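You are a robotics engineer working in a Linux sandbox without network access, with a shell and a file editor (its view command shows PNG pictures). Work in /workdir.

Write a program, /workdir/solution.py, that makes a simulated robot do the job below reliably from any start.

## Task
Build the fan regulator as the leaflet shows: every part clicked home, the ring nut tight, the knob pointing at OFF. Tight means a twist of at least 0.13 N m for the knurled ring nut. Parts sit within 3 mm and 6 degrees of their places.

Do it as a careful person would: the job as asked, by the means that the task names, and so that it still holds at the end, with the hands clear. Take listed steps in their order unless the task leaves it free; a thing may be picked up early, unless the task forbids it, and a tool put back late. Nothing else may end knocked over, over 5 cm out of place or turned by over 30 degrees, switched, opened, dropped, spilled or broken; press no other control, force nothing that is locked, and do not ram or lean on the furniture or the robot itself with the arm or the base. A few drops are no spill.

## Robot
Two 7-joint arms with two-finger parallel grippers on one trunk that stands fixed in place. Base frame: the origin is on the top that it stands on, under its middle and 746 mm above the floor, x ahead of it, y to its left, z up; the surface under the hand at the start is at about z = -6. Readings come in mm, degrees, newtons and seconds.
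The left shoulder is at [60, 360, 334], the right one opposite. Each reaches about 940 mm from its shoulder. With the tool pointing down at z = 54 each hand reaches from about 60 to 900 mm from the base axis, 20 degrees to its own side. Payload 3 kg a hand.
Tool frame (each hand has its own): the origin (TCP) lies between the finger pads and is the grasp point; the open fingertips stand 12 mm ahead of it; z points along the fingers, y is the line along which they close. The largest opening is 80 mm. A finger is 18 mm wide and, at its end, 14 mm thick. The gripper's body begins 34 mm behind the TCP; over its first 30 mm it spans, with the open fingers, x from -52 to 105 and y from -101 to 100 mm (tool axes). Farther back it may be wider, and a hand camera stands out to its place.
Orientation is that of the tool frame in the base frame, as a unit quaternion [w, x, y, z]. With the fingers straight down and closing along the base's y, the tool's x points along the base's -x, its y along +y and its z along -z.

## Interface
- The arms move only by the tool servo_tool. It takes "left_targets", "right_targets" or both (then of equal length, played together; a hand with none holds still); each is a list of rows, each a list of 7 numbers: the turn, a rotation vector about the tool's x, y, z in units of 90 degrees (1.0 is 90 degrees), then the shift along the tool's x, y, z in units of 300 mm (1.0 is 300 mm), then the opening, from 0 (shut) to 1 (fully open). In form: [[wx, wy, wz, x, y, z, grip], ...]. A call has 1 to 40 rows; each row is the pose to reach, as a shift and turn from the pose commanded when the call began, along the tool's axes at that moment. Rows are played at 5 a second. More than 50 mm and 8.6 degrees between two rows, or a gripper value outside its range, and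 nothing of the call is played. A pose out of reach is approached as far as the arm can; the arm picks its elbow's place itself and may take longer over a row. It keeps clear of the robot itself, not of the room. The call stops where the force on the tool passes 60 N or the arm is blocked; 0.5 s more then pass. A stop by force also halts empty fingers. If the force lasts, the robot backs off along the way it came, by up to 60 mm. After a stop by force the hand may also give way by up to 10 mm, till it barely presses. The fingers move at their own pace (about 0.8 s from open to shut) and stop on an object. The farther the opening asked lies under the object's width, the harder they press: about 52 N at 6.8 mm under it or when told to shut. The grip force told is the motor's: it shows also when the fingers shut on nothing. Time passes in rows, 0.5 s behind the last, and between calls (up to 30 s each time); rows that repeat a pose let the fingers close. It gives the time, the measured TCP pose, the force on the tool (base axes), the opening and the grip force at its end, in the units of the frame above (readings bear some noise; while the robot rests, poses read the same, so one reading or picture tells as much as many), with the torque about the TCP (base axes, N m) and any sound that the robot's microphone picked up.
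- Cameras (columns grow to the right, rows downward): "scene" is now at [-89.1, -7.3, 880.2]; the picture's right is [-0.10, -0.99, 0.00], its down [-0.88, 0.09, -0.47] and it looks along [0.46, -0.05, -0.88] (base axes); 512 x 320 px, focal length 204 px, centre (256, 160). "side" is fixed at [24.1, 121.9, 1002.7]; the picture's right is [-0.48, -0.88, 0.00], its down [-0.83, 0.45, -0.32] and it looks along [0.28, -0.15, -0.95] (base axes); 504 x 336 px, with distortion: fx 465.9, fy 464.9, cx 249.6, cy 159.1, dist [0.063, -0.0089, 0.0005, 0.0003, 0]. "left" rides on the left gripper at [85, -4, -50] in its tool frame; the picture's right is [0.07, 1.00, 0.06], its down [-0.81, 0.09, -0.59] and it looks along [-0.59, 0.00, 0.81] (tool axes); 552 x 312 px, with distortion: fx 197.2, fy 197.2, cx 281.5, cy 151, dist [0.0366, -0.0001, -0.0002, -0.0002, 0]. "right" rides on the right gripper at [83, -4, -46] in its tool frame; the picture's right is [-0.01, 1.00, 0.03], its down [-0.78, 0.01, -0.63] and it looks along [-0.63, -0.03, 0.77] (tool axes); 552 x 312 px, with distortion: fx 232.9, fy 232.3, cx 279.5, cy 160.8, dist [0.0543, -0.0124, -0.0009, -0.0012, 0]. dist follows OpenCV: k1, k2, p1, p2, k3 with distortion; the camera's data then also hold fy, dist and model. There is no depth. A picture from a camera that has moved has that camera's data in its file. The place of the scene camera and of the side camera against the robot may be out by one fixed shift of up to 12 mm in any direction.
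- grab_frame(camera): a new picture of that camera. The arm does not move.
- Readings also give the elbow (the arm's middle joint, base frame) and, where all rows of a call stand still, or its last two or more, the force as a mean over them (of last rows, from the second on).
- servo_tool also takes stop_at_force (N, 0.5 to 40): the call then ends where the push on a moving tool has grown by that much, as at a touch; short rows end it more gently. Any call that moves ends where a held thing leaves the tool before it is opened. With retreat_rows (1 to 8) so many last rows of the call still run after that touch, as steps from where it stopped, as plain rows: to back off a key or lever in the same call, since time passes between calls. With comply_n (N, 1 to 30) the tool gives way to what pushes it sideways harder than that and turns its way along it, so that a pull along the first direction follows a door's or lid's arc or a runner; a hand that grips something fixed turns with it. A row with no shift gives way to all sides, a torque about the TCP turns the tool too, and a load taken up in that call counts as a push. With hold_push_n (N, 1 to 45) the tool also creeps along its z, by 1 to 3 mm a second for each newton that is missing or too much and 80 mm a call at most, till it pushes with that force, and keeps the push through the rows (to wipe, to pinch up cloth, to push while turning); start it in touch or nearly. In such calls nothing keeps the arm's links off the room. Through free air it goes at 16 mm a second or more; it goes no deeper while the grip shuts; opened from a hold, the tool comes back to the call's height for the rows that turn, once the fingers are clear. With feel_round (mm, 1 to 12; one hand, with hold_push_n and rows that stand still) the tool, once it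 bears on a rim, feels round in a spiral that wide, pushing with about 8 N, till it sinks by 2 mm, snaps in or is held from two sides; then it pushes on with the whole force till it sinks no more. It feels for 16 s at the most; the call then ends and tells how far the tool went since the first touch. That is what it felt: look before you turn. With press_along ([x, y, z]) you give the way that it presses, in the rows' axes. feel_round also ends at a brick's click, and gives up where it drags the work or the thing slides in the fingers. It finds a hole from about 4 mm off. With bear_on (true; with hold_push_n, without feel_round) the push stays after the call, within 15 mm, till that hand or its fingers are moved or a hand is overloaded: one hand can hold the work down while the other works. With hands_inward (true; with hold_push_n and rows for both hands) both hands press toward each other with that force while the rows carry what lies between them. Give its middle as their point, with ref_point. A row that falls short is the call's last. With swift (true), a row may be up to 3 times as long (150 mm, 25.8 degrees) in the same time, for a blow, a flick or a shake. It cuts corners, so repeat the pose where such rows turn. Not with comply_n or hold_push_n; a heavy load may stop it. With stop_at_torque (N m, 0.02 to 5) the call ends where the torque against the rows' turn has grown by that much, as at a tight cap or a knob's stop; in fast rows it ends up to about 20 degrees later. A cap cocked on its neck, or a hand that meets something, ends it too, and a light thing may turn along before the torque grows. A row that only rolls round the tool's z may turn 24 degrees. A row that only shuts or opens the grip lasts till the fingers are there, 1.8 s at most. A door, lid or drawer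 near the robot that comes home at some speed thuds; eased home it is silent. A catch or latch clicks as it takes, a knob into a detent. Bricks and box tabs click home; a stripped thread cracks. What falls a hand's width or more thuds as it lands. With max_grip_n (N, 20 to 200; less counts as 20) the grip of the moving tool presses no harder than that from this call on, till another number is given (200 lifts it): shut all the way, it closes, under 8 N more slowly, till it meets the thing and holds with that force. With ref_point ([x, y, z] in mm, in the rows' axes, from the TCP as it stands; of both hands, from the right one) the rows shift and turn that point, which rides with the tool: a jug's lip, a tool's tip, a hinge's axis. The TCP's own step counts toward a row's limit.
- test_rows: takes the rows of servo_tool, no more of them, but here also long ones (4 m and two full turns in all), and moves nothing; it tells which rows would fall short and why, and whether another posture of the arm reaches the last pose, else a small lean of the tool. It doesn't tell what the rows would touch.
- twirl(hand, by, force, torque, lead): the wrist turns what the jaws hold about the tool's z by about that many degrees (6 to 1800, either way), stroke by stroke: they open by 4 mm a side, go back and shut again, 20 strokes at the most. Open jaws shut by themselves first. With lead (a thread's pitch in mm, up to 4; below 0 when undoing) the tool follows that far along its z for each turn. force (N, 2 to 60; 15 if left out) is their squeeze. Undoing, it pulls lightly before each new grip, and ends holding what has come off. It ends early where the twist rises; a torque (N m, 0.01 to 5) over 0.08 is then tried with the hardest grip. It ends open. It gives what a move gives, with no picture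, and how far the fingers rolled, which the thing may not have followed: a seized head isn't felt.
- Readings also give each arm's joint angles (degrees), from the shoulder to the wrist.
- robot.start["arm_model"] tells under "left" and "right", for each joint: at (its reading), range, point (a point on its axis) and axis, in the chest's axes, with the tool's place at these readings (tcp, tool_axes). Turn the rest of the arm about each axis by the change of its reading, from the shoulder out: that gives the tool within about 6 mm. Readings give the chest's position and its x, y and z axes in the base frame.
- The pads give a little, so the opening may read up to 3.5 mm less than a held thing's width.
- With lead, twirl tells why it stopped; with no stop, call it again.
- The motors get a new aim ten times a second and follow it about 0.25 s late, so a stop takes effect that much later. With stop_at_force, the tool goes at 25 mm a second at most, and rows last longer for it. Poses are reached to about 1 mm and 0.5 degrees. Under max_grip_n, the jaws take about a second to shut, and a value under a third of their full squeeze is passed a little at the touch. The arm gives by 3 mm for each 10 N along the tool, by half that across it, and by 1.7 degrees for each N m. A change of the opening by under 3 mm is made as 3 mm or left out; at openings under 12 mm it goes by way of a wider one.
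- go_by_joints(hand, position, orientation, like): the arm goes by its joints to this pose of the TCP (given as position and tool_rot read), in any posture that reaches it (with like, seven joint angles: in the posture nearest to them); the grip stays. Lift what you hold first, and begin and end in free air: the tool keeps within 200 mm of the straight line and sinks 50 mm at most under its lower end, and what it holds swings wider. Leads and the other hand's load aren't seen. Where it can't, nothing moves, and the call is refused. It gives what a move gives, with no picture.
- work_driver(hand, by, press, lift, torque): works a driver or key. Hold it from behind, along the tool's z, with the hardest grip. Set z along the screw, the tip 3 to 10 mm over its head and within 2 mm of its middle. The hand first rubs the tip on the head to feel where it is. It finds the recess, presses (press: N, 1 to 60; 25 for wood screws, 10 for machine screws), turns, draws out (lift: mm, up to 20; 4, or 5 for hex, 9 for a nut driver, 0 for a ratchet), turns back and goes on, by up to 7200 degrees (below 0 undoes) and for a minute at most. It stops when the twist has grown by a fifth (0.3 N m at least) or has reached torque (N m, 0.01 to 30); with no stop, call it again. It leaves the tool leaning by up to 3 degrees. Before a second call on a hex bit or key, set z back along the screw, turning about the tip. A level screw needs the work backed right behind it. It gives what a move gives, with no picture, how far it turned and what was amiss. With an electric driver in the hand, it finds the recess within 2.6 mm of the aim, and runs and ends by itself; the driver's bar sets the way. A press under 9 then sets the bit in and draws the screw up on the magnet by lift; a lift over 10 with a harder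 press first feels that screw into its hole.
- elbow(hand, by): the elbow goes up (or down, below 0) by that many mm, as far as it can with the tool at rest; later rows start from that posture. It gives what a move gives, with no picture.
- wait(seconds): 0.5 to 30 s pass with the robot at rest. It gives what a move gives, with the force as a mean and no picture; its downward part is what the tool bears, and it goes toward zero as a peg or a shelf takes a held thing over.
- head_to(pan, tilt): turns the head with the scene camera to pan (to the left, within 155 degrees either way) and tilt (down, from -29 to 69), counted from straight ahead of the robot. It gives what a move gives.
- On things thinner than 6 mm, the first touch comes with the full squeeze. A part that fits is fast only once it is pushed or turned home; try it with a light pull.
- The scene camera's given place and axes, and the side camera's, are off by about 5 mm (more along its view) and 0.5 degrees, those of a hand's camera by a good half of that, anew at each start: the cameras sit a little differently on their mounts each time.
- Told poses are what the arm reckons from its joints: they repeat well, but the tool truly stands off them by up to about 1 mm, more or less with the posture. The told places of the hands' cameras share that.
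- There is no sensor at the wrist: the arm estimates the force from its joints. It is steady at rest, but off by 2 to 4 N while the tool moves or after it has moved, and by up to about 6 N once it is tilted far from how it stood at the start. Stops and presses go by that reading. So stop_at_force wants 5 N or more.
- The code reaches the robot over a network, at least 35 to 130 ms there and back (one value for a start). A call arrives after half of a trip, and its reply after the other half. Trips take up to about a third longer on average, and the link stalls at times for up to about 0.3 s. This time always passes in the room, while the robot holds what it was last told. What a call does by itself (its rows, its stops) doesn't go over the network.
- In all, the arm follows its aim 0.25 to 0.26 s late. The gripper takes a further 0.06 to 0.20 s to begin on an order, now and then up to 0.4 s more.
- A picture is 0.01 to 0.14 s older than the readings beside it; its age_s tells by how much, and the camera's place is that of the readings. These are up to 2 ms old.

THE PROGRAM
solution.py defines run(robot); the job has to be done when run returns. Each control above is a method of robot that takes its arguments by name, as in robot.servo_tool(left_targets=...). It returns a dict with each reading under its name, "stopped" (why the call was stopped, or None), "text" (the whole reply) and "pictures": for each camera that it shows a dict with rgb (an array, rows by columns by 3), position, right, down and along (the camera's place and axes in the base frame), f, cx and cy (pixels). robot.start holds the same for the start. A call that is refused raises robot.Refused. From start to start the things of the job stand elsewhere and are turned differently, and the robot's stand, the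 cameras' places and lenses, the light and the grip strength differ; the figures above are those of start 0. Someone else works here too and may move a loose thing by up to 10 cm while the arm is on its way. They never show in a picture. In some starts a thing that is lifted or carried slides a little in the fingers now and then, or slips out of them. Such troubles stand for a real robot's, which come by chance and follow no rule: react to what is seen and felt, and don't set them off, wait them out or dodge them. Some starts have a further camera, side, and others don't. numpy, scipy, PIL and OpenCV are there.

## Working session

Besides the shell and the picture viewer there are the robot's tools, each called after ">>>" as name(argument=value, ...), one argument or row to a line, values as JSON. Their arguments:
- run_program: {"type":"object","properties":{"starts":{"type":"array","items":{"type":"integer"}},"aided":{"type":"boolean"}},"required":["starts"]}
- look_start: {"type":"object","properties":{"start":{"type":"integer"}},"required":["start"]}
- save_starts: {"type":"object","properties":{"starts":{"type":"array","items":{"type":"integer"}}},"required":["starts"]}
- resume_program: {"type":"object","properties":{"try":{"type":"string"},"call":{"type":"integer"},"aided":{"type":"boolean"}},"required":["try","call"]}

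Start 0 reads:
t: 0.0
left_position: [581.4, 177.6, 272.9]
left_tool_rot: [0.0, 0.0, 1.0, 0.0]
left_contact_force: [0.0, 0.0, 0.0]
left_moment: [0.0, 0.0, 0.0]
left_width: 80.1
left_grip_force: 0.0
left_joint angles: [12.9, 4.5, 6.5, 122.1, -0.6, 53.5, 19.8]
left_elbow: [161.9, 326.9, 643.0]
right_position: [418.4, -302.3, 277.8]
right_tool_rot: [0.0, 0.0, 1.0, 0.0]
right_contact_force: [0.0, 0.0, 0.0]
right_moment: [0.0, 0.0, 0.0]
right_width: 80.1
right_grip_force: 0.2
right_joint angles: [4.4, -29.1, 4.9, 156.1, 3.0, 53.0, 6.8]
right_elbow: [-22.0, -359.0, 650.0]
chest position: [0.1, -0.1, 333.9]
chest axes: [[1.0, 0.0003, 0.0], [-0.0003, 1.0, 0.0], [0.0, 0.0, 1.0]]
head pan, tilt: [-5.8, 62.2]
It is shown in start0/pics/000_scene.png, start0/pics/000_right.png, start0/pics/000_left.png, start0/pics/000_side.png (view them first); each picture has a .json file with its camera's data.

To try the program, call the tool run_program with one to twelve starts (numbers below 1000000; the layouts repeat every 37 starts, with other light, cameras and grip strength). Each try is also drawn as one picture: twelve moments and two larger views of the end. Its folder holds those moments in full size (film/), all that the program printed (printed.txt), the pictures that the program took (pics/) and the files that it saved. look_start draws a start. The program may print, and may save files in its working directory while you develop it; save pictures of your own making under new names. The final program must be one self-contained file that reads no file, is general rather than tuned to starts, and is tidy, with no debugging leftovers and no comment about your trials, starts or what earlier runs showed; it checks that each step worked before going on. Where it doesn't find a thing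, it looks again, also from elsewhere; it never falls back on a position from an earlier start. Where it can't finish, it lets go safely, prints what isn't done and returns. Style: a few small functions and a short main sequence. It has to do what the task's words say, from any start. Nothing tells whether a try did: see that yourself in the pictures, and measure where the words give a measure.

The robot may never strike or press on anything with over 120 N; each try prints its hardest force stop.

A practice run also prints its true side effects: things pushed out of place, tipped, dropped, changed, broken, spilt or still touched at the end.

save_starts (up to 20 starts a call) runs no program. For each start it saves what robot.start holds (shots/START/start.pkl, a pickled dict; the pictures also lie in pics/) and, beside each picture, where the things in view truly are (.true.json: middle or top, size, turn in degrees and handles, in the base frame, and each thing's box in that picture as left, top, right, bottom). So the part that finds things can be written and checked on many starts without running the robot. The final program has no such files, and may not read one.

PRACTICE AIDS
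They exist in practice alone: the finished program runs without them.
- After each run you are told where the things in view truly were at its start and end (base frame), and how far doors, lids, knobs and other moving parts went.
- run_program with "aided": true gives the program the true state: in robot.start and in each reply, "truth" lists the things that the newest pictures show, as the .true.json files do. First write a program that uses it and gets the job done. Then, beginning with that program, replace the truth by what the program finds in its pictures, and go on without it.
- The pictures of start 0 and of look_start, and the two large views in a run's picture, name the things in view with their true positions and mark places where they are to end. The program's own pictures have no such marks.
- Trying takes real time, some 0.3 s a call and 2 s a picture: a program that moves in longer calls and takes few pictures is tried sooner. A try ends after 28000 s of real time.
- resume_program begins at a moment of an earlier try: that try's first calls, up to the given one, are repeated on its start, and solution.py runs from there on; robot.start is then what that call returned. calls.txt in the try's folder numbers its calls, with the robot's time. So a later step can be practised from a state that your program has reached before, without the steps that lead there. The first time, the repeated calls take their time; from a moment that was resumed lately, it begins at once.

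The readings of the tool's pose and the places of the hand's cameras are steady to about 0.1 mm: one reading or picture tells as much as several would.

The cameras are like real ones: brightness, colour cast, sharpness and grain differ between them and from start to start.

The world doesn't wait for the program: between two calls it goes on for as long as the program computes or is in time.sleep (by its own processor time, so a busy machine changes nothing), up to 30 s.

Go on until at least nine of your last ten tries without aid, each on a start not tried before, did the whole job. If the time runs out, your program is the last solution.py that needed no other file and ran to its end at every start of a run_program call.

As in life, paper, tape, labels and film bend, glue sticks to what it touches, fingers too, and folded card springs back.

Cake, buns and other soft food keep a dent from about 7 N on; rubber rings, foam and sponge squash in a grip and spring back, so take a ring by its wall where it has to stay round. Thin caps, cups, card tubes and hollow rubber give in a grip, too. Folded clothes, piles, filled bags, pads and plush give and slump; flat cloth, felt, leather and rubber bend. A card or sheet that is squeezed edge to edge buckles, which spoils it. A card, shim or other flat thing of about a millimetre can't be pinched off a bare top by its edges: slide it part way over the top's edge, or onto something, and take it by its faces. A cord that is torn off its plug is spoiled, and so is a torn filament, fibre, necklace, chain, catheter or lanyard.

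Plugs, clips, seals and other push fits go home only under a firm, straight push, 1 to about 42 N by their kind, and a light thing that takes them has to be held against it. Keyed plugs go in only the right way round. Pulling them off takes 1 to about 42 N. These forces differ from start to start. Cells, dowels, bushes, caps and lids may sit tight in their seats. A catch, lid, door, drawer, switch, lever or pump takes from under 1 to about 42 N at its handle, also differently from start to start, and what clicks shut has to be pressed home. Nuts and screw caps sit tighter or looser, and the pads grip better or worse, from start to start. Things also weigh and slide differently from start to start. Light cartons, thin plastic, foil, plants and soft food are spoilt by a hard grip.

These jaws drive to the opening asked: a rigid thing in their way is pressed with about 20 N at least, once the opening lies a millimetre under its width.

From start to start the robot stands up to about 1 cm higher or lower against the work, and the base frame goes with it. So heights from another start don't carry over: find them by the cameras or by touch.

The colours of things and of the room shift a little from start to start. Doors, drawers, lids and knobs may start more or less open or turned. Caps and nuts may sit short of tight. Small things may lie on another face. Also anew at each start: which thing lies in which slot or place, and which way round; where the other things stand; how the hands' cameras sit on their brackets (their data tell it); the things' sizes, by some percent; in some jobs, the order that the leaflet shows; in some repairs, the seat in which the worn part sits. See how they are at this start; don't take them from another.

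```bash
cd /workdir; ls -laR . | head -50; for f in start0/pics/*.json; do echo $f; cat $f; echo; done; nproc; free -g; python3 -c "import cv2, numpy, scipy; print(cv2.__version__, numpy.__version__, scipy.__version__)"
```

```text
.:
total 16
drwxr-xr-x  4 agent agent 4096 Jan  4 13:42 .
drwxr-xr-x 22 root  root  4096 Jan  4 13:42 ..
drwxr-xr-x  2 agent agent 4096 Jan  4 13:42 pics
drwxr-xr-x  3 agent agent 4096 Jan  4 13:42 start0

./pics:
total 8
drwxr-xr-x 2 agent agent 4096 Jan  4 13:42 .
drwxr-xr-x 4 agent agent 4096 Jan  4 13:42 ..

./start0:
total 12
drwxr-xr-x 3 agent agent 4096 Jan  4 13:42 .
drwxr-xr-x 4 agent agent 4096 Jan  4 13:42 ..
drwxr-xr-x 2 agent agent 4096 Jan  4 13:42 pics

./start0/pics:
total 1040
drwxr-xr-x 2 agent agent   4096 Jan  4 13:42 .
drwxr-xr-x 3 agent agent   4096 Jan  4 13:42 ..
-rw-r--r-- 1 agent agent    277 Jan  1  1970 000_left.json
-rw-r--r-- 1 agent agent 210842 Jan  1  1970 000_left.png
-rw-r--r-- 1 agent agent    277 Jan  1  1970 000_right.json
-rw-r--r-- 1 agent agent 247979 Jan  1  1970 000_right.png
-rw-r--r-- 1 agent agent    194 Jan  1  1970 000_scene.json
-rw-r--r-- 1 agent agent 268859 Jan  1  1970 000_scene.png
-rw-r--r-- 1 agent agent    270 Jan  1  1970 000_side.json
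-rw-r--r-- 1 agent agent 306069 Jan  1  1970 000_side.png
start0/pics/000_left.json
{"position": [496.1, 173.1, 323.3], "right": [-0.0678, 0.9962, -0.0558], "down": [0.8051, 0.0876, 0.5867], "along": [0.5893, -0.0051, -0.8079], "f": 197.2, "cx": 281.5, "cy": 151.0, "fy": 197.2, "dist": [0.0366, -0.0001, -0.0002, -0.0002, 0], "model": "radial", "age_s": 0.127}
start0/pics/000_right.json
{"position": [337.0, -306.9, 323.5], "right": [0.0148, 0.9995, -0.0282], "down": [0.7753, 0.0063, 0.6315], "along": [0.6314, -0.0312, -0.7748], "f": 232.9, "cx": 279.5, "cy": 160.8, "fy": 232.3, "dist": [0.0543, -0.0124, -0.0009, -0.0012, 0], "model": "radial", "age_s": 0.121}
start0/pics/000_scene.json
{"position": [-89.1, -7.3, 880.2], "right": [-0.1007, -0.9949, 0.0], "down": [-0.8803, 0.0891, -0.466], "along": [0.4636, -0.0469, -0.8848], "f": 204.4, "cx": 256.0, "cy": 160.0, "age_s": 0.106}
start0/pics/000_side.json
{"position": [24.1, 121.9, 1002.7], "right": [-0.4794, -0.8776, 0.0], "down": [-0.8318, 0.4543, -0.319], "along": [0.28, -0.1529, -0.9478], "f": 465.9, "cx": 249.6, "cy": 159.1, "fy": 464.9, "dist": [0.063, -0.0089, 0.0005, 0.0003, 0], "model": "radial", "age_s": 0.121}
2
               total        used        free      shared  buff/cache   available
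Mem:               3           0           3           0           0           3
Swap:              0           0           0
4.12.0 2.3.5 1.16.1
```

View /workdir/start0/pics/000_scene.png

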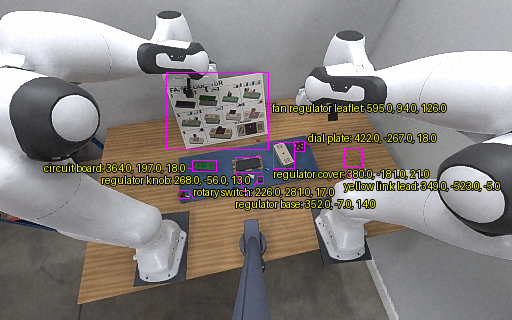

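View /workdir/start0/pics/000_right.png

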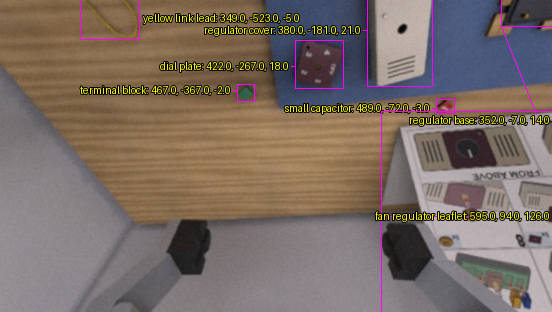

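View /workdir/start0/pics/000_left.png

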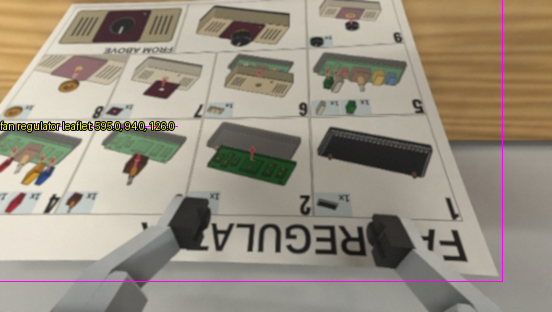

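View /workdir/start0/pics/000_side.png

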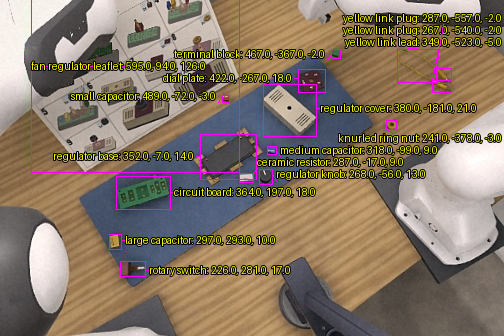

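>>> save_starts(
  starts=[0,1,2,3,4,5,6,7,8,9,10,11,12,13,14,15,16,17,18,19],
)

```text
shots/0: start.pkl, pics/000_scene.true.json, pics/000_right.true.json, pics/000_left.true.json, pics/000_side.true.json
shots/1: start.pkl, pics/000_scene.true.json, pics/000_right.true.json, pics/000_left.true.json, pics/000_side.true.json
shots/2: start.pkl, pics/000_scene.true.json, pics/000_right.true.json, pics/000_left.true.json, pics/000_side.true.json
shots/3: start.pkl, pics/000_scene.true.json, pics/000_right.true.json, pics/000_left.true.json, pics/000_side.true.json
shots/4: start.pkl, pics/000_scene.true.json, pics/000_right.true.json, pics/000_left.true.json, pics/000_side.true.json
shots/5: start.pkl, pics/000_scene.true.json, pics/000_right.true.json, pics/000_left.true.json, pics/000_side.true.json
shots/6: start.pkl, pics/000_scene.true.json, pics/000_right.true.json, pics/000_left.true.json, pics/000_side.true.json
shots/7: start.pkl, pics/000_scene.true.json, pics/000_right.true.json, pics/000_left.true.json, pics/000_side.true.json
shots/8: start.pkl, pics/000_scene.true.json, pics/000_right.true.json, pics/000_left.true.json, pics/000_side.true.json
shots/9: start.pkl, pics/000_scene.true.json, pics/000_right.true.json, pics/000_left.true.json, pics/000_side.true.json
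shots/10: start.pkl, pics/000_scene.true.json, pics/000_right.true.json, pics/000_left.true.json, pics/000_side.true.json
shots/11: start.pkl, pics/000_scene.true.json, pics/000_right.true.json, pics/000_left.true.json, pics/000_side.true.json
shots/12: start.pkl, pics/000_scene.true.json, pics/000_right.true.json, pics/000_left.true.json, pics/000_side.true.json
shots/13: start.pkl, pics/000_scene.true.json, pics/000_right.true.json, pics/000_left.true.json, pics/000_side.true.json
shots/14: start.pkl, pics/000_scene.true.json, pics/000_right.true.json, pics/000_left.true.json, pics/000_side.true.json
shots/15: start.pkl, pics/000_scene.true.json, pics/000_right.true.json, pics/000_left.true.json, pics/000_side.true.json
shots/16: start.pkl, pics/000_scene.true.json, pics/000_right.true.json, pics/000_left.true.json, pics/000_side.true.json
shots/17: start.pkl, pics/000_scene.true.json, pics/000_right.true.json, pics/000_left.true.json, pics/000_side.true.json
shots/18: start.pkl, pics/000_scene.true.json, pics/000_right.true.json, pics/000_left.true.json, pics/000_side.true.json
shots/19: start.pkl, pics/000_scene.true.json, pics/000_right.true.json, pics/000_left.true.json, pics/000_side.true.json
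```

```bash
cd /workdir; ls shots/0 shots/0/pics pics | head -40; python3 -c "
import json
for c in ['side','scene']:
    d=json.load(open(f'shots/0/pics/000_{c}.true.json'))
    print(type(d))
    for k in (d if isinstance(d,list) else d.items()): print(k)
"; python3 -c "
import pickle
d=pickle.load(open('/workdir/shots/0/start.pkl','rb'))
for k,v in d.items():
    if k=='pictures':
        for c,p in v.items(): print(c,{a:(b if a!='rgb' else b.shape) for a,b in p.items()})
    else: print(k,v)
"
```

```text
pics:

shots/0:
pics
start.pkl

shots/0/pics:
000_left.json
000_left.png
000_left.true.json
000_right.json
000_right.png
000_right.true.json
000_scene.json
000_scene.png
000_scene.true.json
000_side.json
000_side.png
000_side.true.json
<class 'dict'>
('time_s', 0.0)
('things', [{'name': 'dial plate', 'centre': [422.0, -267.0, 18.0], 'size': [50.0, 50.0, 4.0], 'yaw': -12.0, 'tilt': 0, 'foot_top_z': [16.0, 19.0], 'box': [298, 69, 325, 92]}, {'name': 'circuit board', 'centre': [364.0, 197.0, 18.0], 'size': [107.0, 44.0, 6.0], 'yaw': -101.0, 'tilt': 0, 'foot_top_z': [16.0, 21.0], 'box': [116, 176, 170, 209]}, {'name': 'rotary switch', 'centre': [226.0, 281.0, 17.0], 'size': [24.0, 28.0, 47.0], 'yaw': -117.0, 'tilt': 90, 'foot_top_z': [5.0, 29.0], 'box': [120, 261, 145, 276]}, {'name': 'large capacitor', 'centre': [297.0, 293.0, 10.0], 'size': [11.0, 25.0, 18.0], 'yaw': -107.0, 'tilt': 90, 'foot_top_z': [5.0, 16.0], 'box': [109, 234, 121, 249]}, {'name': 'medium capacitor', 'centre': [318.0, -99.0, 9.0], 'size': [9.0, 20.0, 16.0], 'yaw': -39.0, 'tilt': 90, 'foot_top_z': [5.0, 14.0], 'box': [267, 146, 276, 154]}, {'name': 'small capacitor', 'centre': [489.0, -72.0, -3.0], 'size': [7.0, 17.0, 14.0], 'yaw': -150.0, 'tilt': 90, 'foot_top_z': [-6.0, 1.0], 'box': [222, 95, 229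, 102]}, {'name': 'ceramic resistor', 'centre': [287.0, -17.0, 9.0], 'size': [8.0, 30.0, 15.0], 'yaw': -24.0, 'tilt': 90, 'foot_top_z': [5.0, 13.0], 'box': [239, 173, 253, 182]}, {'name': 'terminal block', 'centre': [467.0, -367.0, -2.0], 'size': [9.0, 18.0, 15.0], 'yaw': -140.0, 'tilt': 90, 'foot_top_z': [-6.0, 3.0], 'box': [331, 49, 340, 58]}, {'name': 'regulator cover', 'centre': [380.0, -181.0, 21.0], 'size': [118.0, 54.0, 32.0], 'yaw': 16.0, 'tilt': 0, 'foot_top_z': [5.0, 37.0], 'box': [263, 84, 316, 136]}, {'name': 'knurled ring nut', 'centre': [241.0, -378.0, -3.0], 'size': [21.0, 21.0, 7.0], 'yaw': 78.0, 'tilt': 0, 'foot_top_z': [-6.0, 0.0], 'box': [386, 120, 396, 129]}, {'name': 'regulator knob', 'centre': [268.0, -56.0, 13.0], 'size': [27.0, 27.0, 17.0], 'yaw': -100.0, 'tilt': 0, 'foot_top_z': [5.0, 21.0], 'box': [259, 169, 272, 184]}, {'name': 'fan regulator leaflet', 'centre': [595.0, 94.0, 126.0], 'size': [420.0, 193.0, 265.0], 'yaw': -84.0, 'tilt': 0, 'foot_top_z': [-6.0, 259.0], 'box': [31, -20, 239, 172]}, {'name': 'yellow link lead', 'centre': [349.0, -523.0, -5.0], 'corners': [[287.0, -530.0, -2.0], [309.0, -555.0, -2.0], [394.0, -519.0, -5.0], [383.0, -494.0, -5.0]], 'top_z': -2.0, 'box': [397, 49, 437, 82]}, {'name': 'regulator base', 'centre': [352.0, -7.0, 14.0], 'size': [118.0, 54.0, 18.0], 'yaw': -84.0, 'tilt': 0, 'foot_top_z': [5.0, 23.0], 'box': [200, 134, 256, 179]}, {'name': 'yellow link plug', 'centre': [267.0, -540.0, -2.0], 'size': [10.0, 10.0, 48.0], 'yaw': 116.0, 'tilt': 90, 'foot_top_z': [-7.0, 3.0], 'box': [432, 80, 451, 92]}, {'name': 'yellow link plug', 'centre': [287.0, -557.0, -2.0], 'size': [10.0, 10.0, 48.0], 'yaw': 96.0, 'tilt': 90, 'foot_top_z': [-7.0, 3.0], 'box': [436, 68, 451, 83]}])
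<class 'dict'>
('time_s', 0.0)
('things', [{'name': 'dial plate', 'centre': [422.0, -267.0, 18.0], 'size': [50.0, 50.0, 4.0], 'yaw': -12.0, 'tilt': 0, 'foot_top_z': [16.0, 19.0], 'box': [294, 141, 304, 151]}, {'name': 'circuit board', 'centre': [364.0, 197.0, 18.0], 'size': [107.0, 44.0, 6.0], 'yaw': -101.0, 'tilt': 0, 'foot_top_z': [16.0, 21.0], 'box': [192, 160, 216, 171]}, {'name': 'rotary switch', 'centre': [226.0, 281.0, 17.0], 'size': [24.0, 28.0, 47.0], 'yaw': -117.0, 'tilt': 90, 'foot_top_z': [5.0, 29.0], 'box': [177, 190, 189, 198]}, {'name': 'large capacitor', 'centre': [297.0, 293.0, 10.0], 'size': [11.0, 25.0, 18.0], 'yaw': -107.0, 'tilt': 90, 'foot_top_z': [5.0, 16.0]}, {'name': 'medium capacitor', 'centre': [318.0, -99.0, 9.0], 'size': [9.0, 20.0, 16.0], 'yaw': -39.0, 'tilt': 90, 'foot_top_z': [5.0, 14.0]}, {'name': 'small capacitor', 'centre': [489.0, -72.0, -3.0], 'size': [7.0, 17.0, 14.0], 'yaw': -150.0, 'tilt': 90, 'foot_top_z': [-6.0, 1.0]}, {'name': 'ceramic resistor', 'centre': [287.0, -17.0, 9.0], 'size': [8.0, 30.0, 15.0], 'yaw': -24.0, 'tilt': 90, 'foot_top_z': [5.0, 13.0]}, {'name': 'terminal block', 'centre': [467.0, -367.0, -2.0], 'size': [9.0, 18.0, 15.0], 'yaw': -140.0, 'tilt': 90, 'foot_top_z': [-6.0, 3.0]}, {'name': 'regulator cover', 'centre': [380.0, -181.0, 21.0], 'size': [118.0, 54.0, 32.0], 'yaw': 16.0, 'tilt': 0, 'foot_top_z': [5.0, 37.0], 'box': [273, 142, 294, 168]}, {'name': 'knurled ring nut', 'centre': [241.0, -378.0, -3.0], 'size': [21.0, 21.0, 7.0], 'yaw': 78.0, 'tilt': 0, 'foot_top_z': [-6.0, 0.0]}, {'name': 'regulator knob', 'centre': [268.0, -56.0, 13.0], 'size': [27.0, 27.0, 17.0], 'yaw': -100.0, 'tilt': 0, 'foot_top_z': [5.0, 21.0], 'box': [257, 176, 263, 183]}, {'name': 'fan regulator leaflet', 'centre': [595.0, 94.0, 126.0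], 'size': [420.0, 193.0, 265.0], 'yaw': -84.0, 'tilt': 0, 'foot_top_z': [-6.0, 259.0], 'box': [166, 72, 268, 149]}, {'name': 'yellow link lead', 'centre': [349.0, -523.0, -5.0], 'corners': [[287.0, -530.0, -2.0], [309.0, -555.0, -2.0], [394.0, -519.0, -5.0], [383.0, -494.0, -5.0]], 'top_z': -2.0, 'box': [344, 148, 362, 167]}, {'name': 'regulator base', 'centre': [352.0, -7.0, 14.0], 'size': [118.0, 54.0, 18.0], 'yaw': -84.0, 'tilt': 0, 'foot_top_z': [5.0, 23.0], 'box': [235, 157, 261, 172]}, {'name': 'yellow link plug', 'centre': [267.0, -540.0, -2.0], 'size': [10.0, 10.0, 48.0], 'yaw': 116.0, 'tilt': 90, 'foot_top_z': [-7.0, 3.0]}, {'name': 'yellow link plug', 'centre': [287.0, -557.0, -2.0], 'size': [10.0, 10.0, 48.0], 'yaw': 96.0, 'tilt': 90, 'foot_top_z': [-7.0, 3.0]}])
stopped None
text t: 0.0
left_position: [581.4, 177.6, 272.9]
left_tool_rot: [0.0, 0.0, 1.0, 0.0]
left_contact_force: [0.0, 0.0, 0.0]
left_moment: [0.0, 0.0, 0.0]
left_width: 80.1
left_grip_force: 0.0
left_joint angles: [12.9, 4.5, 6.5, 122.1, -0.6, 53.5, 19.8]
left_elbow: [161.9, 326.9, 643.0]
right_position: [418.4, -302.3, 277.8]
right_tool_rot: [0.0, 0.0, 1.0, 0.0]
right_contact_force: [0.0, 0.0, 0.0]
right_moment: [0.0, 0.0, 0.0]
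right_width: 80.1
right_grip_force: 0.2
right_joint angles: [4.4, -29.1, 4.9, 156.1, 3.0, 53.0, 6.8]
right_elbow: [-22.0, -359.0, 650.0]
chest position: [0.1, -0.1, 333.9]
chest axes: [[1.0, 0.0003, 0.0], [-0.0003, 1.0, 0.0], [0.0, 0.0, 1.0]]
head pan, tilt: [-5.8, 62.2]
t 0.0
left_position [581.4, 177.6, 272.9]
left_tool_rot [0.0, 0.0, 1.0, 0.0]
left_contact_force [0.0, 0.0, 0.0]
left_moment [0.0, 0.0, 0.0]
left_width 80.1
left_grip_force 0.0
left_joint angles [12.9, 4.5, 6.5, 122.1, -0.6, 53.5, 19.8]
left_elbow [161.9, 326.9, 643.0]
right_position [418.4, -302.3, 277.8]
right_tool_rot [0.0, 0.0, 1.0, 0.0]
right_contact_force [0.0, 0.0, 0.0]
right_moment [0.0, 0.0, 0.0]
right_width 80.1
right_grip_force 0.2
right_joint angles [4.4, -29.1, 4.9, 156.1, 3.0, 53.0, 6.8]
right_elbow [-22.0, -359.0, 650.0]
chest position [0.1, -0.1, 333.9]
chest axes [[1.0, 0.0003, 0.0], [-0.0003, 1.0, 0.0], [0.0, 0.0, 1.0]]
head pan, tilt [-5.8, 62.2]
scene {'position': array([-89.1,  -7.3, 880.2]), 'right': array([-0.1007, -0.9949,  0.    ]), 'down': array([-0.8803,  0.0891, -0.466 ]), 'along': array([ 0.4636, -0.0469, -0.8848]), 'f': 204.4, 'cx': 256.0, 'cy': 160.0, 'age_s': 0.106, 'rgb': (320, 512, 3)}
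right {'position': array([ 337. , -306.9,  323.5]), 'right': array([ 0.0148,  0.9995, -0.0282]), 'down': array([0.7753, 0.0063, 0.6315]), 'along': array([ 0.6314, -0.0312, -0.7748]), 'f': 232.9, 'cx': 279.5, 'cy': 160.8, 'fy': 232.3, 'dist': array([ 0.0543, -0.0124, -0.0009, -0.0012,  0.    ]), 'model': 'radial', 'age_s': 0.121, 'rgb': (312, 552, 3)}
left {'position': array([496.1, 173.1, 323.3]), 'right': array([-0.0678,  0.9962, -0.0558]), 'down': array([0.8051, 0.0876, 0.5867]), 'along': array([ 0.5893, -0.0051, -0.8079]), 'f': 197.2, 'cx': 281.5, 'cy': 151.0, 'fy': 197.2, 'dist': array([ 0.0366, -0.0001, -0.0002, -0.0002,  0.    ]), 'model': 'radial', 'age_s': 0.127, 'rgb': (312, 552, 3)}
side {'position': array([  24.1,  121.9, 1002.7]), 'right': array([-0.4794, -0.8776,  0.    ]), 'down': array([-0.8318,  0.4543, -0.319 ]), 'along': array([ 0.28  , -0.1529, -0.9478]), 'f': 465.9, 'cx': 249.6, 'cy': 159.1, 'fy': 464.9, 'dist': array([ 0.063 , -0.0089,  0.0005,  0.0003,  0.    ]), 'model': 'radial', 'age_s': 0.121, 'rgb': (336, 504, 3)}
arm_model {'left': {'at': [12.88, 4.53, 6.52, 122.06, -0.62, 53.47, 19.77], 'range': [[-164.0, 164.0], [-99.0, 99.0], [-164.0, 164.0], [6.0, 174.0], [-164.0, 164.0], [-33.0, 179.0], [-209.0, 119.0]], 'point': [[60.0, 360.0, 0.0], [60.0, 360.0, 0.0], [84.3, 354.4, 315.0], [161.9, 327.1, 308.6], [498.7, 207.1, 146.1], [498.7, 207.1, 146.1], [581.5, 177.3, 39.1]], 'axis': [[0.0, 0.0, -1.0], [0.2229, 0.9748, 0.0], [-0.077, 0.0176, -0.9969], [0.3318, 0.9433, -0.009], [-0.7559, 0.2716, 0.5957], [0.3378, 0.9412, -0.0003], [0.0006, 0.0001, 1.0]], 'slides': [False, False, False, False, False, False, False], 'tcp': [581.4, 177.3, -60.9], 'tool_axes': [[-1.0, -0.0005, 0.0006], [-0.0005, 1.0, -0.0001], [-0.0006, -0.0001, -1.0]]}, 'right': {'at':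 [4.35, -29.13, 4.85, 156.06, 2.97, 53.0, 6.84], 'range': [[-164.0, 164.0], [-99.0, 99.0], [-164.0, 164.0], [6.0, 174.0], [-164.0, 164.0], [-33.0, 179.0], [-209.0, 119.0]], 'point': [[60.0, -360.0, 0.0], [60.0, -360.0, 0.0], [-93.4, -371.7, 276.1], [-22.3, -359.3, 316.1], [331.0, -312.8, 150.9], [331.0, -312.8, 150.9], [418.4, -302.3, 43.9]], 'axis': [[0.0, 0.0, 1.0], [-0.0759, 0.9971, 0.0], [-0.4854, -0.0369, 0.8735], [-0.1493, 0.9879, -0.0412], [0.7932, 0.0948, -0.6015], [-0.1185, 0.993, 0.0003], [0.0004, 0.0003, -1.0]], 'slides': [False, False, False, False, False, False, False], 'tcp': [418.4, -302.3, -56.1], 'tool_axes': [[-1.0, 0.0007, -0.0004], [0.0007, 1.0, 0.0003], [0.0004, 0.0003, -1.0]]}}
```

>>> save_starts(
  starts=[20,21,22,23,24,25,26,27,28,29,30,31,32,33,34,35,36,37,38,39],
)

```text
shots/20: start.pkl, pics/000_scene.true.json, pics/000_right.true.json, pics/000_left.true.json, pics/000_side.true.json
shots/21: start.pkl, pics/000_scene.true.json, pics/000_right.true.json, pics/000_left.true.json, pics/000_side.true.json
shots/22: start.pkl, pics/000_scene.true.json, pics/000_right.true.json, pics/000_left.true.json, pics/000_side.true.json
shots/23: start.pkl, pics/000_scene.true.json, pics/000_right.true.json, pics/000_left.true.json, pics/000_side.true.json
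shots/24: start.pkl, pics/000_scene.true.json, pics/000_right.true.json, pics/000_left.true.json, pics/000_side.true.json
shots/25: start.pkl, pics/000_scene.true.json, pics/000_right.true.json, pics/000_left.true.json, pics/000_side.true.json
shots/26: start.pkl, pics/000_scene.true.json, pics/000_right.true.json, pics/000_left.true.json, pics/000_side.true.json
shots/27: start.pkl, pics/000_scene.true.json, pics/000_right.true.json, pics/000_left.true.json, pics/000_side.true.json
shots/28: start.pkl, pics/000_scene.true.json, pics/000_right.true.json, pics/000_left.true.json, pics/000_side.true.json
shots/29: start.pkl, pics/000_scene.true.json, pics/000_right.true.json, pics/000_left.true.json, pics/000_side.true.json
shots/30: start.pkl, pics/000_scene.true.json, pics/000_right.true.json, pics/000_left.true.json, pics/000_side.true.json
shots/31: start.pkl, pics/000_scene.true.json, pics/000_right.true.json, pics/000_left.true.json, pics/000_side.true.json
shots/32: start.pkl, pics/000_scene.true.json, pics/000_right.true.json, pics/000_left.true.json, pics/000_side.true.json
shots/33: start.pkl, pics/000_scene.true.json, pics/000_right.true.json, pics/000_left.true.json, pics/000_side.true.json
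shots/34: start.pkl, pics/000_scene.true.json, pics/000_right.true.json, pics/000_left.true.json, pics/000_side.true.json
shots/35: start.pkl, pics/000_scene.true.json, pics/000_right.true.json, pics/000_left.true.json, pics/000_side.true.json
shots/36: start.pkl, pics/000_scene.true.json, pics/000_right.true.json, pics/000_left.true.json, pics/000_side.true.json
shots/37: start.pkl, pics/000_scene.true.json, pics/000_right.true.json, pics/000_left.true.json, pics/000_side.true.json
shots/38: start.pkl, pics/000_scene.true.json, pics/000_right.true.json, pics/000_left.true.json, pics/000_side.true.json
shots/39: start.pkl, pics/000_scene.true.json, pics/000_right.true.json, pics/000_left.true.json, pics/000_side.true.json
```

```bash
cd /workdir; mkdir -p dev; cat > dev/tru.py <<'EOF'
import json,glob,pickle,numpy as np
def truth(s):
    out={}
    for f in sorted(glob.glob(f'/workdir/shots/{s}/pics/*.true.json')):
        for t in json.load(open(f))['things']:
            k=t['name']
            if 'plug' in k: k=k+str(t['centre'])
            out[k]=t
    return out
def start(s): return pickle.load(open(f'/workdir/shots/{s}/start.pkl','rb'))
EOF
cd dev; python3 -c "
from tru import *
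import collections
by=collections.defaultdict(list)
for s in range(40):
    for k,t in truth(s).items(): by[t['name']].append((s,t))
for k,v in by.items(): print(k,len(v))
for k in ['regulator base','circuit board','rotary switch','fan regulator leaflet']:
    print(k)
    for s,t in by[k]: print(s,t['centre'],t.get('size'),t.get('yaw'),t.get('tilt'),t.get('foot_top_z'))
"
```

```text
dial plate 40
circuit board 40
rotary switch 40
large capacitor 40
medium capacitor 40
small capacitor 40
ceramic resistor 40
terminal block 39
regulator cover 40
knurled ring nut 38
regulator knob 40
fan regulator leaflet 40
yellow link lead 21
regulator base 40
yellow link plug 21
regulator kit board 35
regulator base
0 [352.0, -7.0, 14.0] [118.0, 54.0, 18.0] -84.0 0 [5.0, 23.0]
1 [358.0, -90.0, 18.0] [121.0, 55.0, 19.0] -83.0 0 [9.0, 28.0]
2 [341.0, 69.0, 17.0] [124.0, 56.0, 19.0] -88.0 0 [7.0, 27.0]
3 [352.0, 38.0, 16.0] [124.0, 56.0, 19.0] -96.0 0 [7.0, 26.0]
4 [333.0, 40.0, 14.0] [120.0, 54.0, 19.0] -101.0 0 [5.0, 24.0]
5 [358.0, -4.0, 16.0] [126.0, 57.0, 20.0] -98.0 0 [6.0, 25.0]
6 [309.0, 181.0, 15.0] [120.0, 54.0, 19.0] -89.0 0 [6.0, 24.0]
7 [371.0, 60.0, 16.0] [119.0, 54.0, 19.0] -94.0 0 [7.0, 25.0]
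8 [328.0, 22.0, 12.0] [123.0, 56.0, 19.0] -102.0 0 [2.0, 21.0]
9 [361.0, 89.0, 16.0] [123.0, 56.0, 19.0] -94.0 0 [6.0, 25.0]
10 [332.0, 5.0, 16.0] [127.0, 57.0, 20.0] -84.0 0 [6.0, 25.0]
11 [347.0, 16.0, 19.0] [126.0, 57.0, 20.0] -98.0 0 [10.0, 29.0]
12 [345.0, 9.0, 13.0] [125.0, 57.0, 20.0] -103.0 0 [3.0, 23.0]
13 [326.0, 23.0, 19.0] [119.0, 54.0, 19.0] -83.0 0 [9.0, 28.0]
14 [331.0, 73.0, 15.0] [125.0, 57.0, 20.0] -94.0 0 [5.0, 25.0]
15 [364.0, -14.0, 14.0] [120.0, 54.0, 19.0] -101.0 0 [5.0, 24.0]
16 [340.0, 62.0, 17.0] [122.0, 55.0, 19.0] -99.0 0 [8.0, 27.0]
17 [339.0, 168.0, 14.0] [119.0, 54.0, 19.0] -80.0 0 [5.0, 24.0]
18 [380.0, 122.0, 18.0] [123.0, 56.0, 19.0] -102.0 0 [8.0, 28.0]
19 [358.0, 22.0, 14.0] [128.0, 58.0, 20.0] -85.0 0 [4.0, 24.0]
20 [323.0, 142.0, 19.0] [128.0, 58.0, 20.0] -84.0 0 [9.0, 29.0]
21 [370.0, 102.0, 18.0] [124.0, 56.0, 19.0] -98.0 0 [8.0, 27.0]
22 [363.0, -40.0, 19.0] [125.0, 57.0, 20.0] -89.0 0 [10.0, 29.0]
23 [345.0, 33.0, 16.0] [124.0, 56.0, 19.0] -83.0 0 [7.0, 26.0]
24 [338.0, 10.0, 13.0] [121.0, 55.0, 19.0] -101.0 0 [4.0, 23.0]
25 [337.0, 12.0, 20.0] [121.0, 55.0, 19.0] -89.0 0 [10.0, 29.0]
26 [350.0, -43.0, 19.0] [127.0, 58.0, 20.0] -102.0 0 [9.0, 29.0]
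27 [354.0, 162.0, 17.0] [120.0, 55.0, 19.0] -88.0 0 [8.0, 27.0]
28 [354.0, 165.0, 20.0] [124.0, 56.0, 19.0] -85.0 0 [10.0, 29.0]
29 [306.0, 63.0, 15.0] [124.0, 56.0, 19.0] -87.0 0 [6.0, 25.0]
30 [335.0, 36.0, 16.0] [121.0, 55.0, 19.0] -80.0 0 [7.0, 26.0]
31 [342.0, -23.0, 16.0] [124.0, 56.0, 19.0] -76.0 0 [6.0, 25.0]
32 [330.0, -77.0, 18.0] [124.0, 56.0, 19.0] -103.0 0 [8.0, 27.0]
33 [342.0, 5.0, 16.0] [121.0, 55.0, 19.0] -94.0 0 [6.0, 25.0]
34 [370.0, 103.0, 20.0] [119.0, 54.0, 19.0] -93.0 0 [11.0, 29.0]
35 [364.0, -8.0, 14.0] [125.0, 57.0, 20.0] -96.0 0 [4.0, 23.0]
36 [346.0, 28.0, 14.0] [126.0, 57.0, 20.0] -85.0 0 [4.0, 23.0]
37 [352.0, -7.0, 14.0] [118.0, 54.0, 18.0] -84.0 0 [5.0, 23.0]
38 [358.0, -90.0, 18.0] [121.0, 55.0, 19.0] -83.0 0 [9.0, 28.0]
39 [341.0, 70.0, 17.0] [124.0, 56.0, 19.0] -88.0 0 [7.0, 27.0]
circuit board
0 [364.0, 197.0, 18.0] [107.0, 44.0, 6.0] -101.0 0 [16.0, 21.0]
1 [367.0, 117.0, 23.0] [110.0, 45.0, 6.0] -84.0 0 [20.0, 26.0]
2 [368.0, 279.0, 22.0] [113.0, 47.0, 6.0] -85.0 0 [19.0, 25.0]
3 [407.0, 241.0, 21.0] [113.0, 47.0, 6.0] -96.0 0 [18.0, 24.0]
4 [411.0, 231.0, 19.0] [109.0, 45.0, 6.0] 98.0 0 [16.0, 22.0]
5 [424.0, 197.0, 20.0] [115.0, 47.0, 6.0] 53.0 0 [18.0, 23.0]
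6 [347.0, 386.0, 20.0] [109.0, 45.0, 6.0] -72.0 0 [17.0, 22.0]
7 [426.0, 257.0, 21.0] [108.0, 45.0, 6.0] -88.0 0 [18.0, 23.0]
8 [409.0, 209.0, 17.0] [111.0, 46.0, 6.0] 108.0 0 [14.0, 19.0]
9 [413.0, 289.0, 21.0] [112.0, 46.0, 6.0] 93.0 0 [18.0, 23.0]
10 [353.0, 221.0, 20.0] [115.0, 48.0, 6.0] -96.0 0 [17.0, 23.0]
11 [414.0, 219.0, 24.0] [114.0, 47.0, 6.0] 72.0 0 [21.0, 27.0]
12 [430.0, 211.0, 18.0] [113.0, 47.0, 6.0] -119.0 0 [15.0, 21.0]
13 [342.0, 227.0, 23.0] [108.0, 45.0, 6.0] 108.0 0 [20.0, 26.0]
14 [389.0, 277.0, 20.0] [113.0, 47.0, 6.0] 95.0 0 [17.0, 23.0]
15 [435.0, 181.0, 19.0] [109.0, 45.0, 6.0] -88.0 0 [16.0, 22.0]
16 [414.0, 256.0, 22.0] [110.0, 46.0, 6.0] -117.0 0 [19.0, 25.0]
17 [338.0, 369.0, 19.0] [108.0, 45.0, 6.0] 98.0 0 [16.0, 22.0]
18 [458.0, 314.0, 23.0] [111.0, 46.0, 6.0] 89.0 0 [20.0, 26.0]
19 [374.0, 243.0, 19.0] [116.0, 48.0, 6.0] 127.0 0 [16.0, 22.0]
20 [336.0, 365.0, 24.0] [116.0, 48.0, 6.0] 122.0 0 [21.0, 27.0]
21 [441.0, 302.0, 23.0] [112.0, 47.0, 6.0] -89.0 0 [20.0, 26.0]
22 [395.0, 172.0, 24.0] [114.0, 47.0, 6.0] 92.0 0 [21.0, 27.0]
23 [358.0, 248.0, 21.0] [112.0, 46.0, 6.0] 100.0 0 [18.0, 24.0]
24 [417.0, 198.0, 18.0] [110.0, 45.0, 6.0] -92.0 0 [15.0, 21.0]
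25 [369.0, 219.0, 24.0] [110.0, 45.0, 6.0] 94.0 0 [22.0, 27.0]
26 [433.0, 154.0, 24.0] [115.0, 48.0, 6.0] -130.0 0 [21.0, 27.0]
27 [384.0, 363.0, 22.0] [109.0, 45.0, 6.0] -85.0 0 [19.0, 25.0]
28 [379.0, 373.0, 24.0] [112.0, 46.0, 6.0] -87.0 0 [22.0, 27.0]
29 [334.0, 269.0, 20.0] [113.0, 47.0, 6.0] 82.0 0 [17.0, 23.0]
30 [337.0, 247.0, 21.0] [109.0, 45.0, 6.0] -76.0 0 [18.0, 24.0]
31 [334.0, 189.0, 21.0] [112.0, 46.0, 6.0] 108.0 0 [18.0, 23.0]
32 [418.0, 117.0, 22.0] [112.0, 46.0, 6.0] -88.0 0 [20.0, 25.0]
33 [398.0, 207.0, 20.0] [109.0, 45.0, 6.0] -103.0 0 [17.0, 23.0]
34 [419.0, 306.0, 25.0] [108.0, 45.0, 6.0] -94.0 0 [22.0, 27.0]
35 [424.0, 195.0, 19.0] [114.0, 47.0, 6.0] 73.0 0 [16.0, 22.0]
36 [367.0, 246.0, 18.0] [114.0, 47.0, 6.0] 83.0 0 [15.0, 21.0]
37 [364.0, 197.0, 18.0] [107.0, 44.0, 6.0] -101.0 0 [16.0, 21.0]
38 [367.0, 117.0, 23.0] [110.0, 45.0, 6.0] -84.0 0 [20.0, 26.0]
39 [368.0, 279.0, 22.0] [113.0, 47.0, 6.0] -85.0 0 [19.0, 25.0]
rotary switch
0 [226.0, 281.0, 17.0] [24.0, 28.0, 47.0] -117.0 90 [5.0, 29.0]
1 [184.0, 208.0, 21.0] [25.0, 28.0, 48.0] -165.0 90 [9.0, 34.0]
2 [303.0, 334.0, 20.0] [25.0, 29.0, 49.0] 99.0 90 [7.0, 33.0]
3 [268.0, 202.0, 19.0] [25.0, 29.0, 50.0] -10.0 90 [6.0, 32.0]
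4 [272.0, 229.0, 17.0] [24.0, 28.0, 48.0] 121.0 90 [5.0, 29.0]
5 [390.0, 297.0, 19.0] [26.0, 30.0, 50.0] -36.0 90 [6.0, 31.0]
6 [238.0, 340.0, 18.0] [24.0, 28.0, 48.0] 46.0 90 [5.0, 30.0]
7 [298.0, 304.0, 19.0] [24.0, 28.0, 47.0] -173.0 90 [7.0, 31.0]
8 [261.0, 28.0, 15.0] [25.0, 29.0, 49.0] 114.0 90 [2.0, 27.0]
9 [280.0, 339.0, 19.0] [25.0, 29.0, 49.0] -106.0 90 [6.0, 31.0]
10 [269.0, 294.0, 18.0] [26.0, 30.0, 50.0] -19.0 90 [6.0, 31.0]
11 [429.0, 316.0, 22.0] [26.0, 30.0, 50.0] -64.0 90 [10.0, 35.0]
12 [400.0, 339.0, 16.0] [25.0, 29.0, 50.0] 123.0 90 [3.0, 29.0]
13 [387.0, 260.0, 21.0] [24.0, 28.0, 48.0] -174.0 90 [9.0, 33.0]
14 [261.0, 144.0, 18.0] [25.0, 29.0, 50.0] 81.0 90 [5.0, 30.0]
15 [412.0, 333.0, 3.0] [24.0, 28.0, 48.0] -7.0 107 [-16.0, 22.0]
16 [183.0, 87.0, 9.0] [25.0, 28.0, 48.0] -56.0 90 [-3.0, 21.0]
17 [188.0, 133.0, 6.0] [24.0, 28.0, 48.0] -21.0 90 [-6.0, 18.0]
18 [397.0, 345.0, 21.0] [25.0, 29.0, 49.0] -51.0 90 [8.0, 33.0]
19 [220.0, 24.0, 8.0] [26.0, 30.0, 51.0] -158.0 82 [-8.0, 25.0]
20 [253.0, 138.0, 22.0] [26.0, 30.0, 51.0] 87.0 90 [9.0, 35.0]
21 [230.0, -93.0, 21.0] [25.0, 29.0, 49.0] -133.0 90 [8.0, 33.0]
22 [288.0, 273.0, 22.0] [25.0, 29.0, 50.0] -161.0 90 [10.0, 35.0]
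23 [270.0, 256.0, 19.0] [25.0, 29.0, 49.0] 48.0 90 [7.0, 32.0]
24 [348.0, 334.0, 16.0] [25.0, 28.0, 48.0] 73.0 90 [4.0, 28.0]
25 [302.0, 277.0, 23.0] [25.0, 28.0, 48.0] -19.0 90 [10.0, 35.0]
26 [301.0, 179.0, 22.0] [26.0, 30.0, 51.0] -109.0 90 [9.0, 35.0]
27 [264.0, 525.0, 9.0] [24.0, 28.0, 48.0] 105.0 90 [-4.0, 21.0]
28 [294.0, -12.0, 22.0] [25.0, 29.0, 49.0] -2.0 90 [10.0, 35.0]
29 [210.0, -96.0, 18.0] [25.0, 29.0, 50.0] -81.0 90 [6.0, 31.0]
30 [202.0, 286.0, 19.0] [25.0, 28.0, 48.0] 101.0 90 [7.0, 31.0]
31 [235.0, -89.0, 19.0] [25.0, 29.0, 49.0] -79.0 90 [6.0, 31.0]
32 [348.0, 221.0, 21.0] [25.0, 29.0, 49.0] -37.0 90 [8.0, 33.0]
33 [212.0, -192.0, 18.0] [24.0, 28.0, 48.0] 137.0 90 [6.0, 31.0]
34 [278.0, 149.0, 23.0] [24.0, 28.0, 48.0] -62.0 90 [11.0, 35.0]
35 [208.0, 45.0, 5.0] [25.0, 29.0, 50.0] 173.0 90 [-8.0, 18.0]
36 [246.0, 288.0, 16.0] [26.0, 29.0, 50.0] 1.0 90 [4.0, 29.0]
37 [226.0, 281.0, 17.0] [24.0, 28.0, 47.0] -117.0 90 [5.0, 29.0]
38 [200.0, 218.0, 21.0] [25.0, 28.0, 48.0] 98.0 90 [9.0, 34.0]
39 [303.0, 334.0, 20.0] [25.0, 29.0, 49.0] 99.0 90 [7.0, 33.0]
fan regulator leaflet
0 [595.0, 94.0, 126.0] [420.0, 193.0, 265.0] -84.0 0 [-6.0, 259.0]
1 [612.0, -84.0, 130.0] [420.0, 193.0, 265.0] -84.0 0 [-2.0, 263.0]
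2 [600.0, 127.0, 128.0] [420.0, 193.0, 265.0] -90.0 0 [-4.0, 261.0]
3 [615.0, 12.0, 127.0] [420.0, 193.0, 265.0] -97.0 0 [-5.0, 260.0]
4 [567.0, -41.0, 126.0] [420.0, 193.0, 265.0] -98.0 0 [-6.0, 259.0]
5 [594.0, -31.0, 126.0] [420.0, 193.0, 265.0] -95.0 0 [-6.0, 259.0]
6 [557.0, 176.0, 127.0] [420.0, 193.0, 265.0] -91.0 0 [-6.0, 260.0]
7 [610.0, 2.0, 128.0] [420.0, 193.0, 265.0] -92.0 0 [-4.0, 261.0]
8 [573.0, -46.0, 123.0] [420.0, 193.0, 265.0] -106.0 0 [-9.0, 256.0]
9 [582.0, 28.0, 127.0] [420.0, 193.0, 265.0] -94.0 0 [-5.0, 260.0]
10 [564.0, 84.0, 126.0] [420.0, 193.0, 265.0] -83.0 0 [-6.0, 259.0]
11 [590.0, -24.0, 130.0] [420.0, 193.0, 265.0] -100.0 0 [-2.0, 263.0]
12 [585.0, -100.0, 124.0] [420.0, 193.0, 265.0] -103.0 0 [-8.0, 257.0]
13 [580.0, 7.0, 131.0] [420.0, 193.0, 265.0] -79.0 0 [-2.0, 263.0]
14 [584.0, 93.0, 126.0] [420.0, 193.0, 265.0] -90.0 0 [-7.0, 259.0]
15 [622.0, -44.0, 126.0] [420.0, 193.0, 265.0] -102.0 0 [-6.0, 259.0]
16 [595.0, 57.0, 129.0] [420.0, 193.0, 265.0] -101.0 0 [-3.0, 262.0]
17 [592.0, 218.0, 126.0] [420.0, 193.0, 265.0] -81.0 0 [-6.0, 259.0]
18 [618.0, 58.0, 130.0] [420.0, 193.0, 265.0] -100.0 0 [-3.0, 262.0]
19 [606.0, 89.0, 125.0] [420.0, 193.0, 265.0] -85.0 0 [-8.0, 257.0]
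20 [558.0, 104.0, 129.0] [420.0, 193.0, 265.0] -84.0 0 [-3.0, 262.0]
21 [620.0, 83.0, 129.0] [420.0, 193.0, 265.0] -100.0 0 [-4.0, 262.0]
22 [611.0, 53.0, 130.0] [420.0, 193.0, 265.0] -89.0 0 [-2.0, 263.0]
23 [596.0, 90.0, 128.0] [420.0, 193.0, 265.0] -86.0 0 [-5.0, 261.0]
24 [592.0, -33.0, 125.0] [420.0, 193.0, 265.0] -99.0 0 [-8.0, 258.0]
25 [589.0, 66.0, 132.0] [420.0, 193.0, 265.0] -91.0 0 [-1.0, 264.0]
26 [586.0, -45.0, 130.0] [420.0, 193.0, 265.0] -102.0 0 [-3.0, 263.0]
27 [599.0, 198.0, 129.0] [420.0, 193.0, 265.0] -91.0 0 [-4.0, 262.0]
28 [586.0, 171.0, 131.0] [420.0, 193.0, 265.0] -83.0 0 [-2.0, 264.0]
29 [555.0, 107.0, 127.0] [420.0, 193.0, 265.0] -88.0 0 [-6.0, 259.0]
30 [600.0, -15.0, 128.0] [420.0, 193.0, 265.0] -79.0 0 [-5.0, 261.0]
31 [578.0, 81.0, 127.0] [420.0, 193.0, 265.0] -78.0 0 [-6.0, 260.0]
32 [560.0, -159.0, 129.0] [420.0, 193.0, 265.0] -100.0 0 [-4.0, 262.0]
33 [586.0, -2.0, 127.0] [420.0, 193.0, 265.0] -94.0 0 [-5.0, 260.0]
34 [613.0, 34.0, 132.0] [420.0, 193.0, 265.0] -94.0 0 [-1.0, 265.0]
35 [599.0, -78.0, 125.0] [420.0, 193.0, 265.0] -97.0 0 [-8.0, 257.0]
36 [601.0, 14.0, 125.0] [420.0, 193.0, 265.0] -87.0 0 [-8.0, 257.0]
37 [595.0, 94.0, 126.0] [420.0, 193.0, 265.0] -84.0 0 [-6.0, 259.0]
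38 [612.0, -84.0, 130.0] [420.0, 193.0, 265.0] -84.0 0 [-2.0, 263.0]
39 [600.0, 127.0, 128.0] [420.0, 193.0, 265.0] -90.0 0 [-4.0, 261.0]
```

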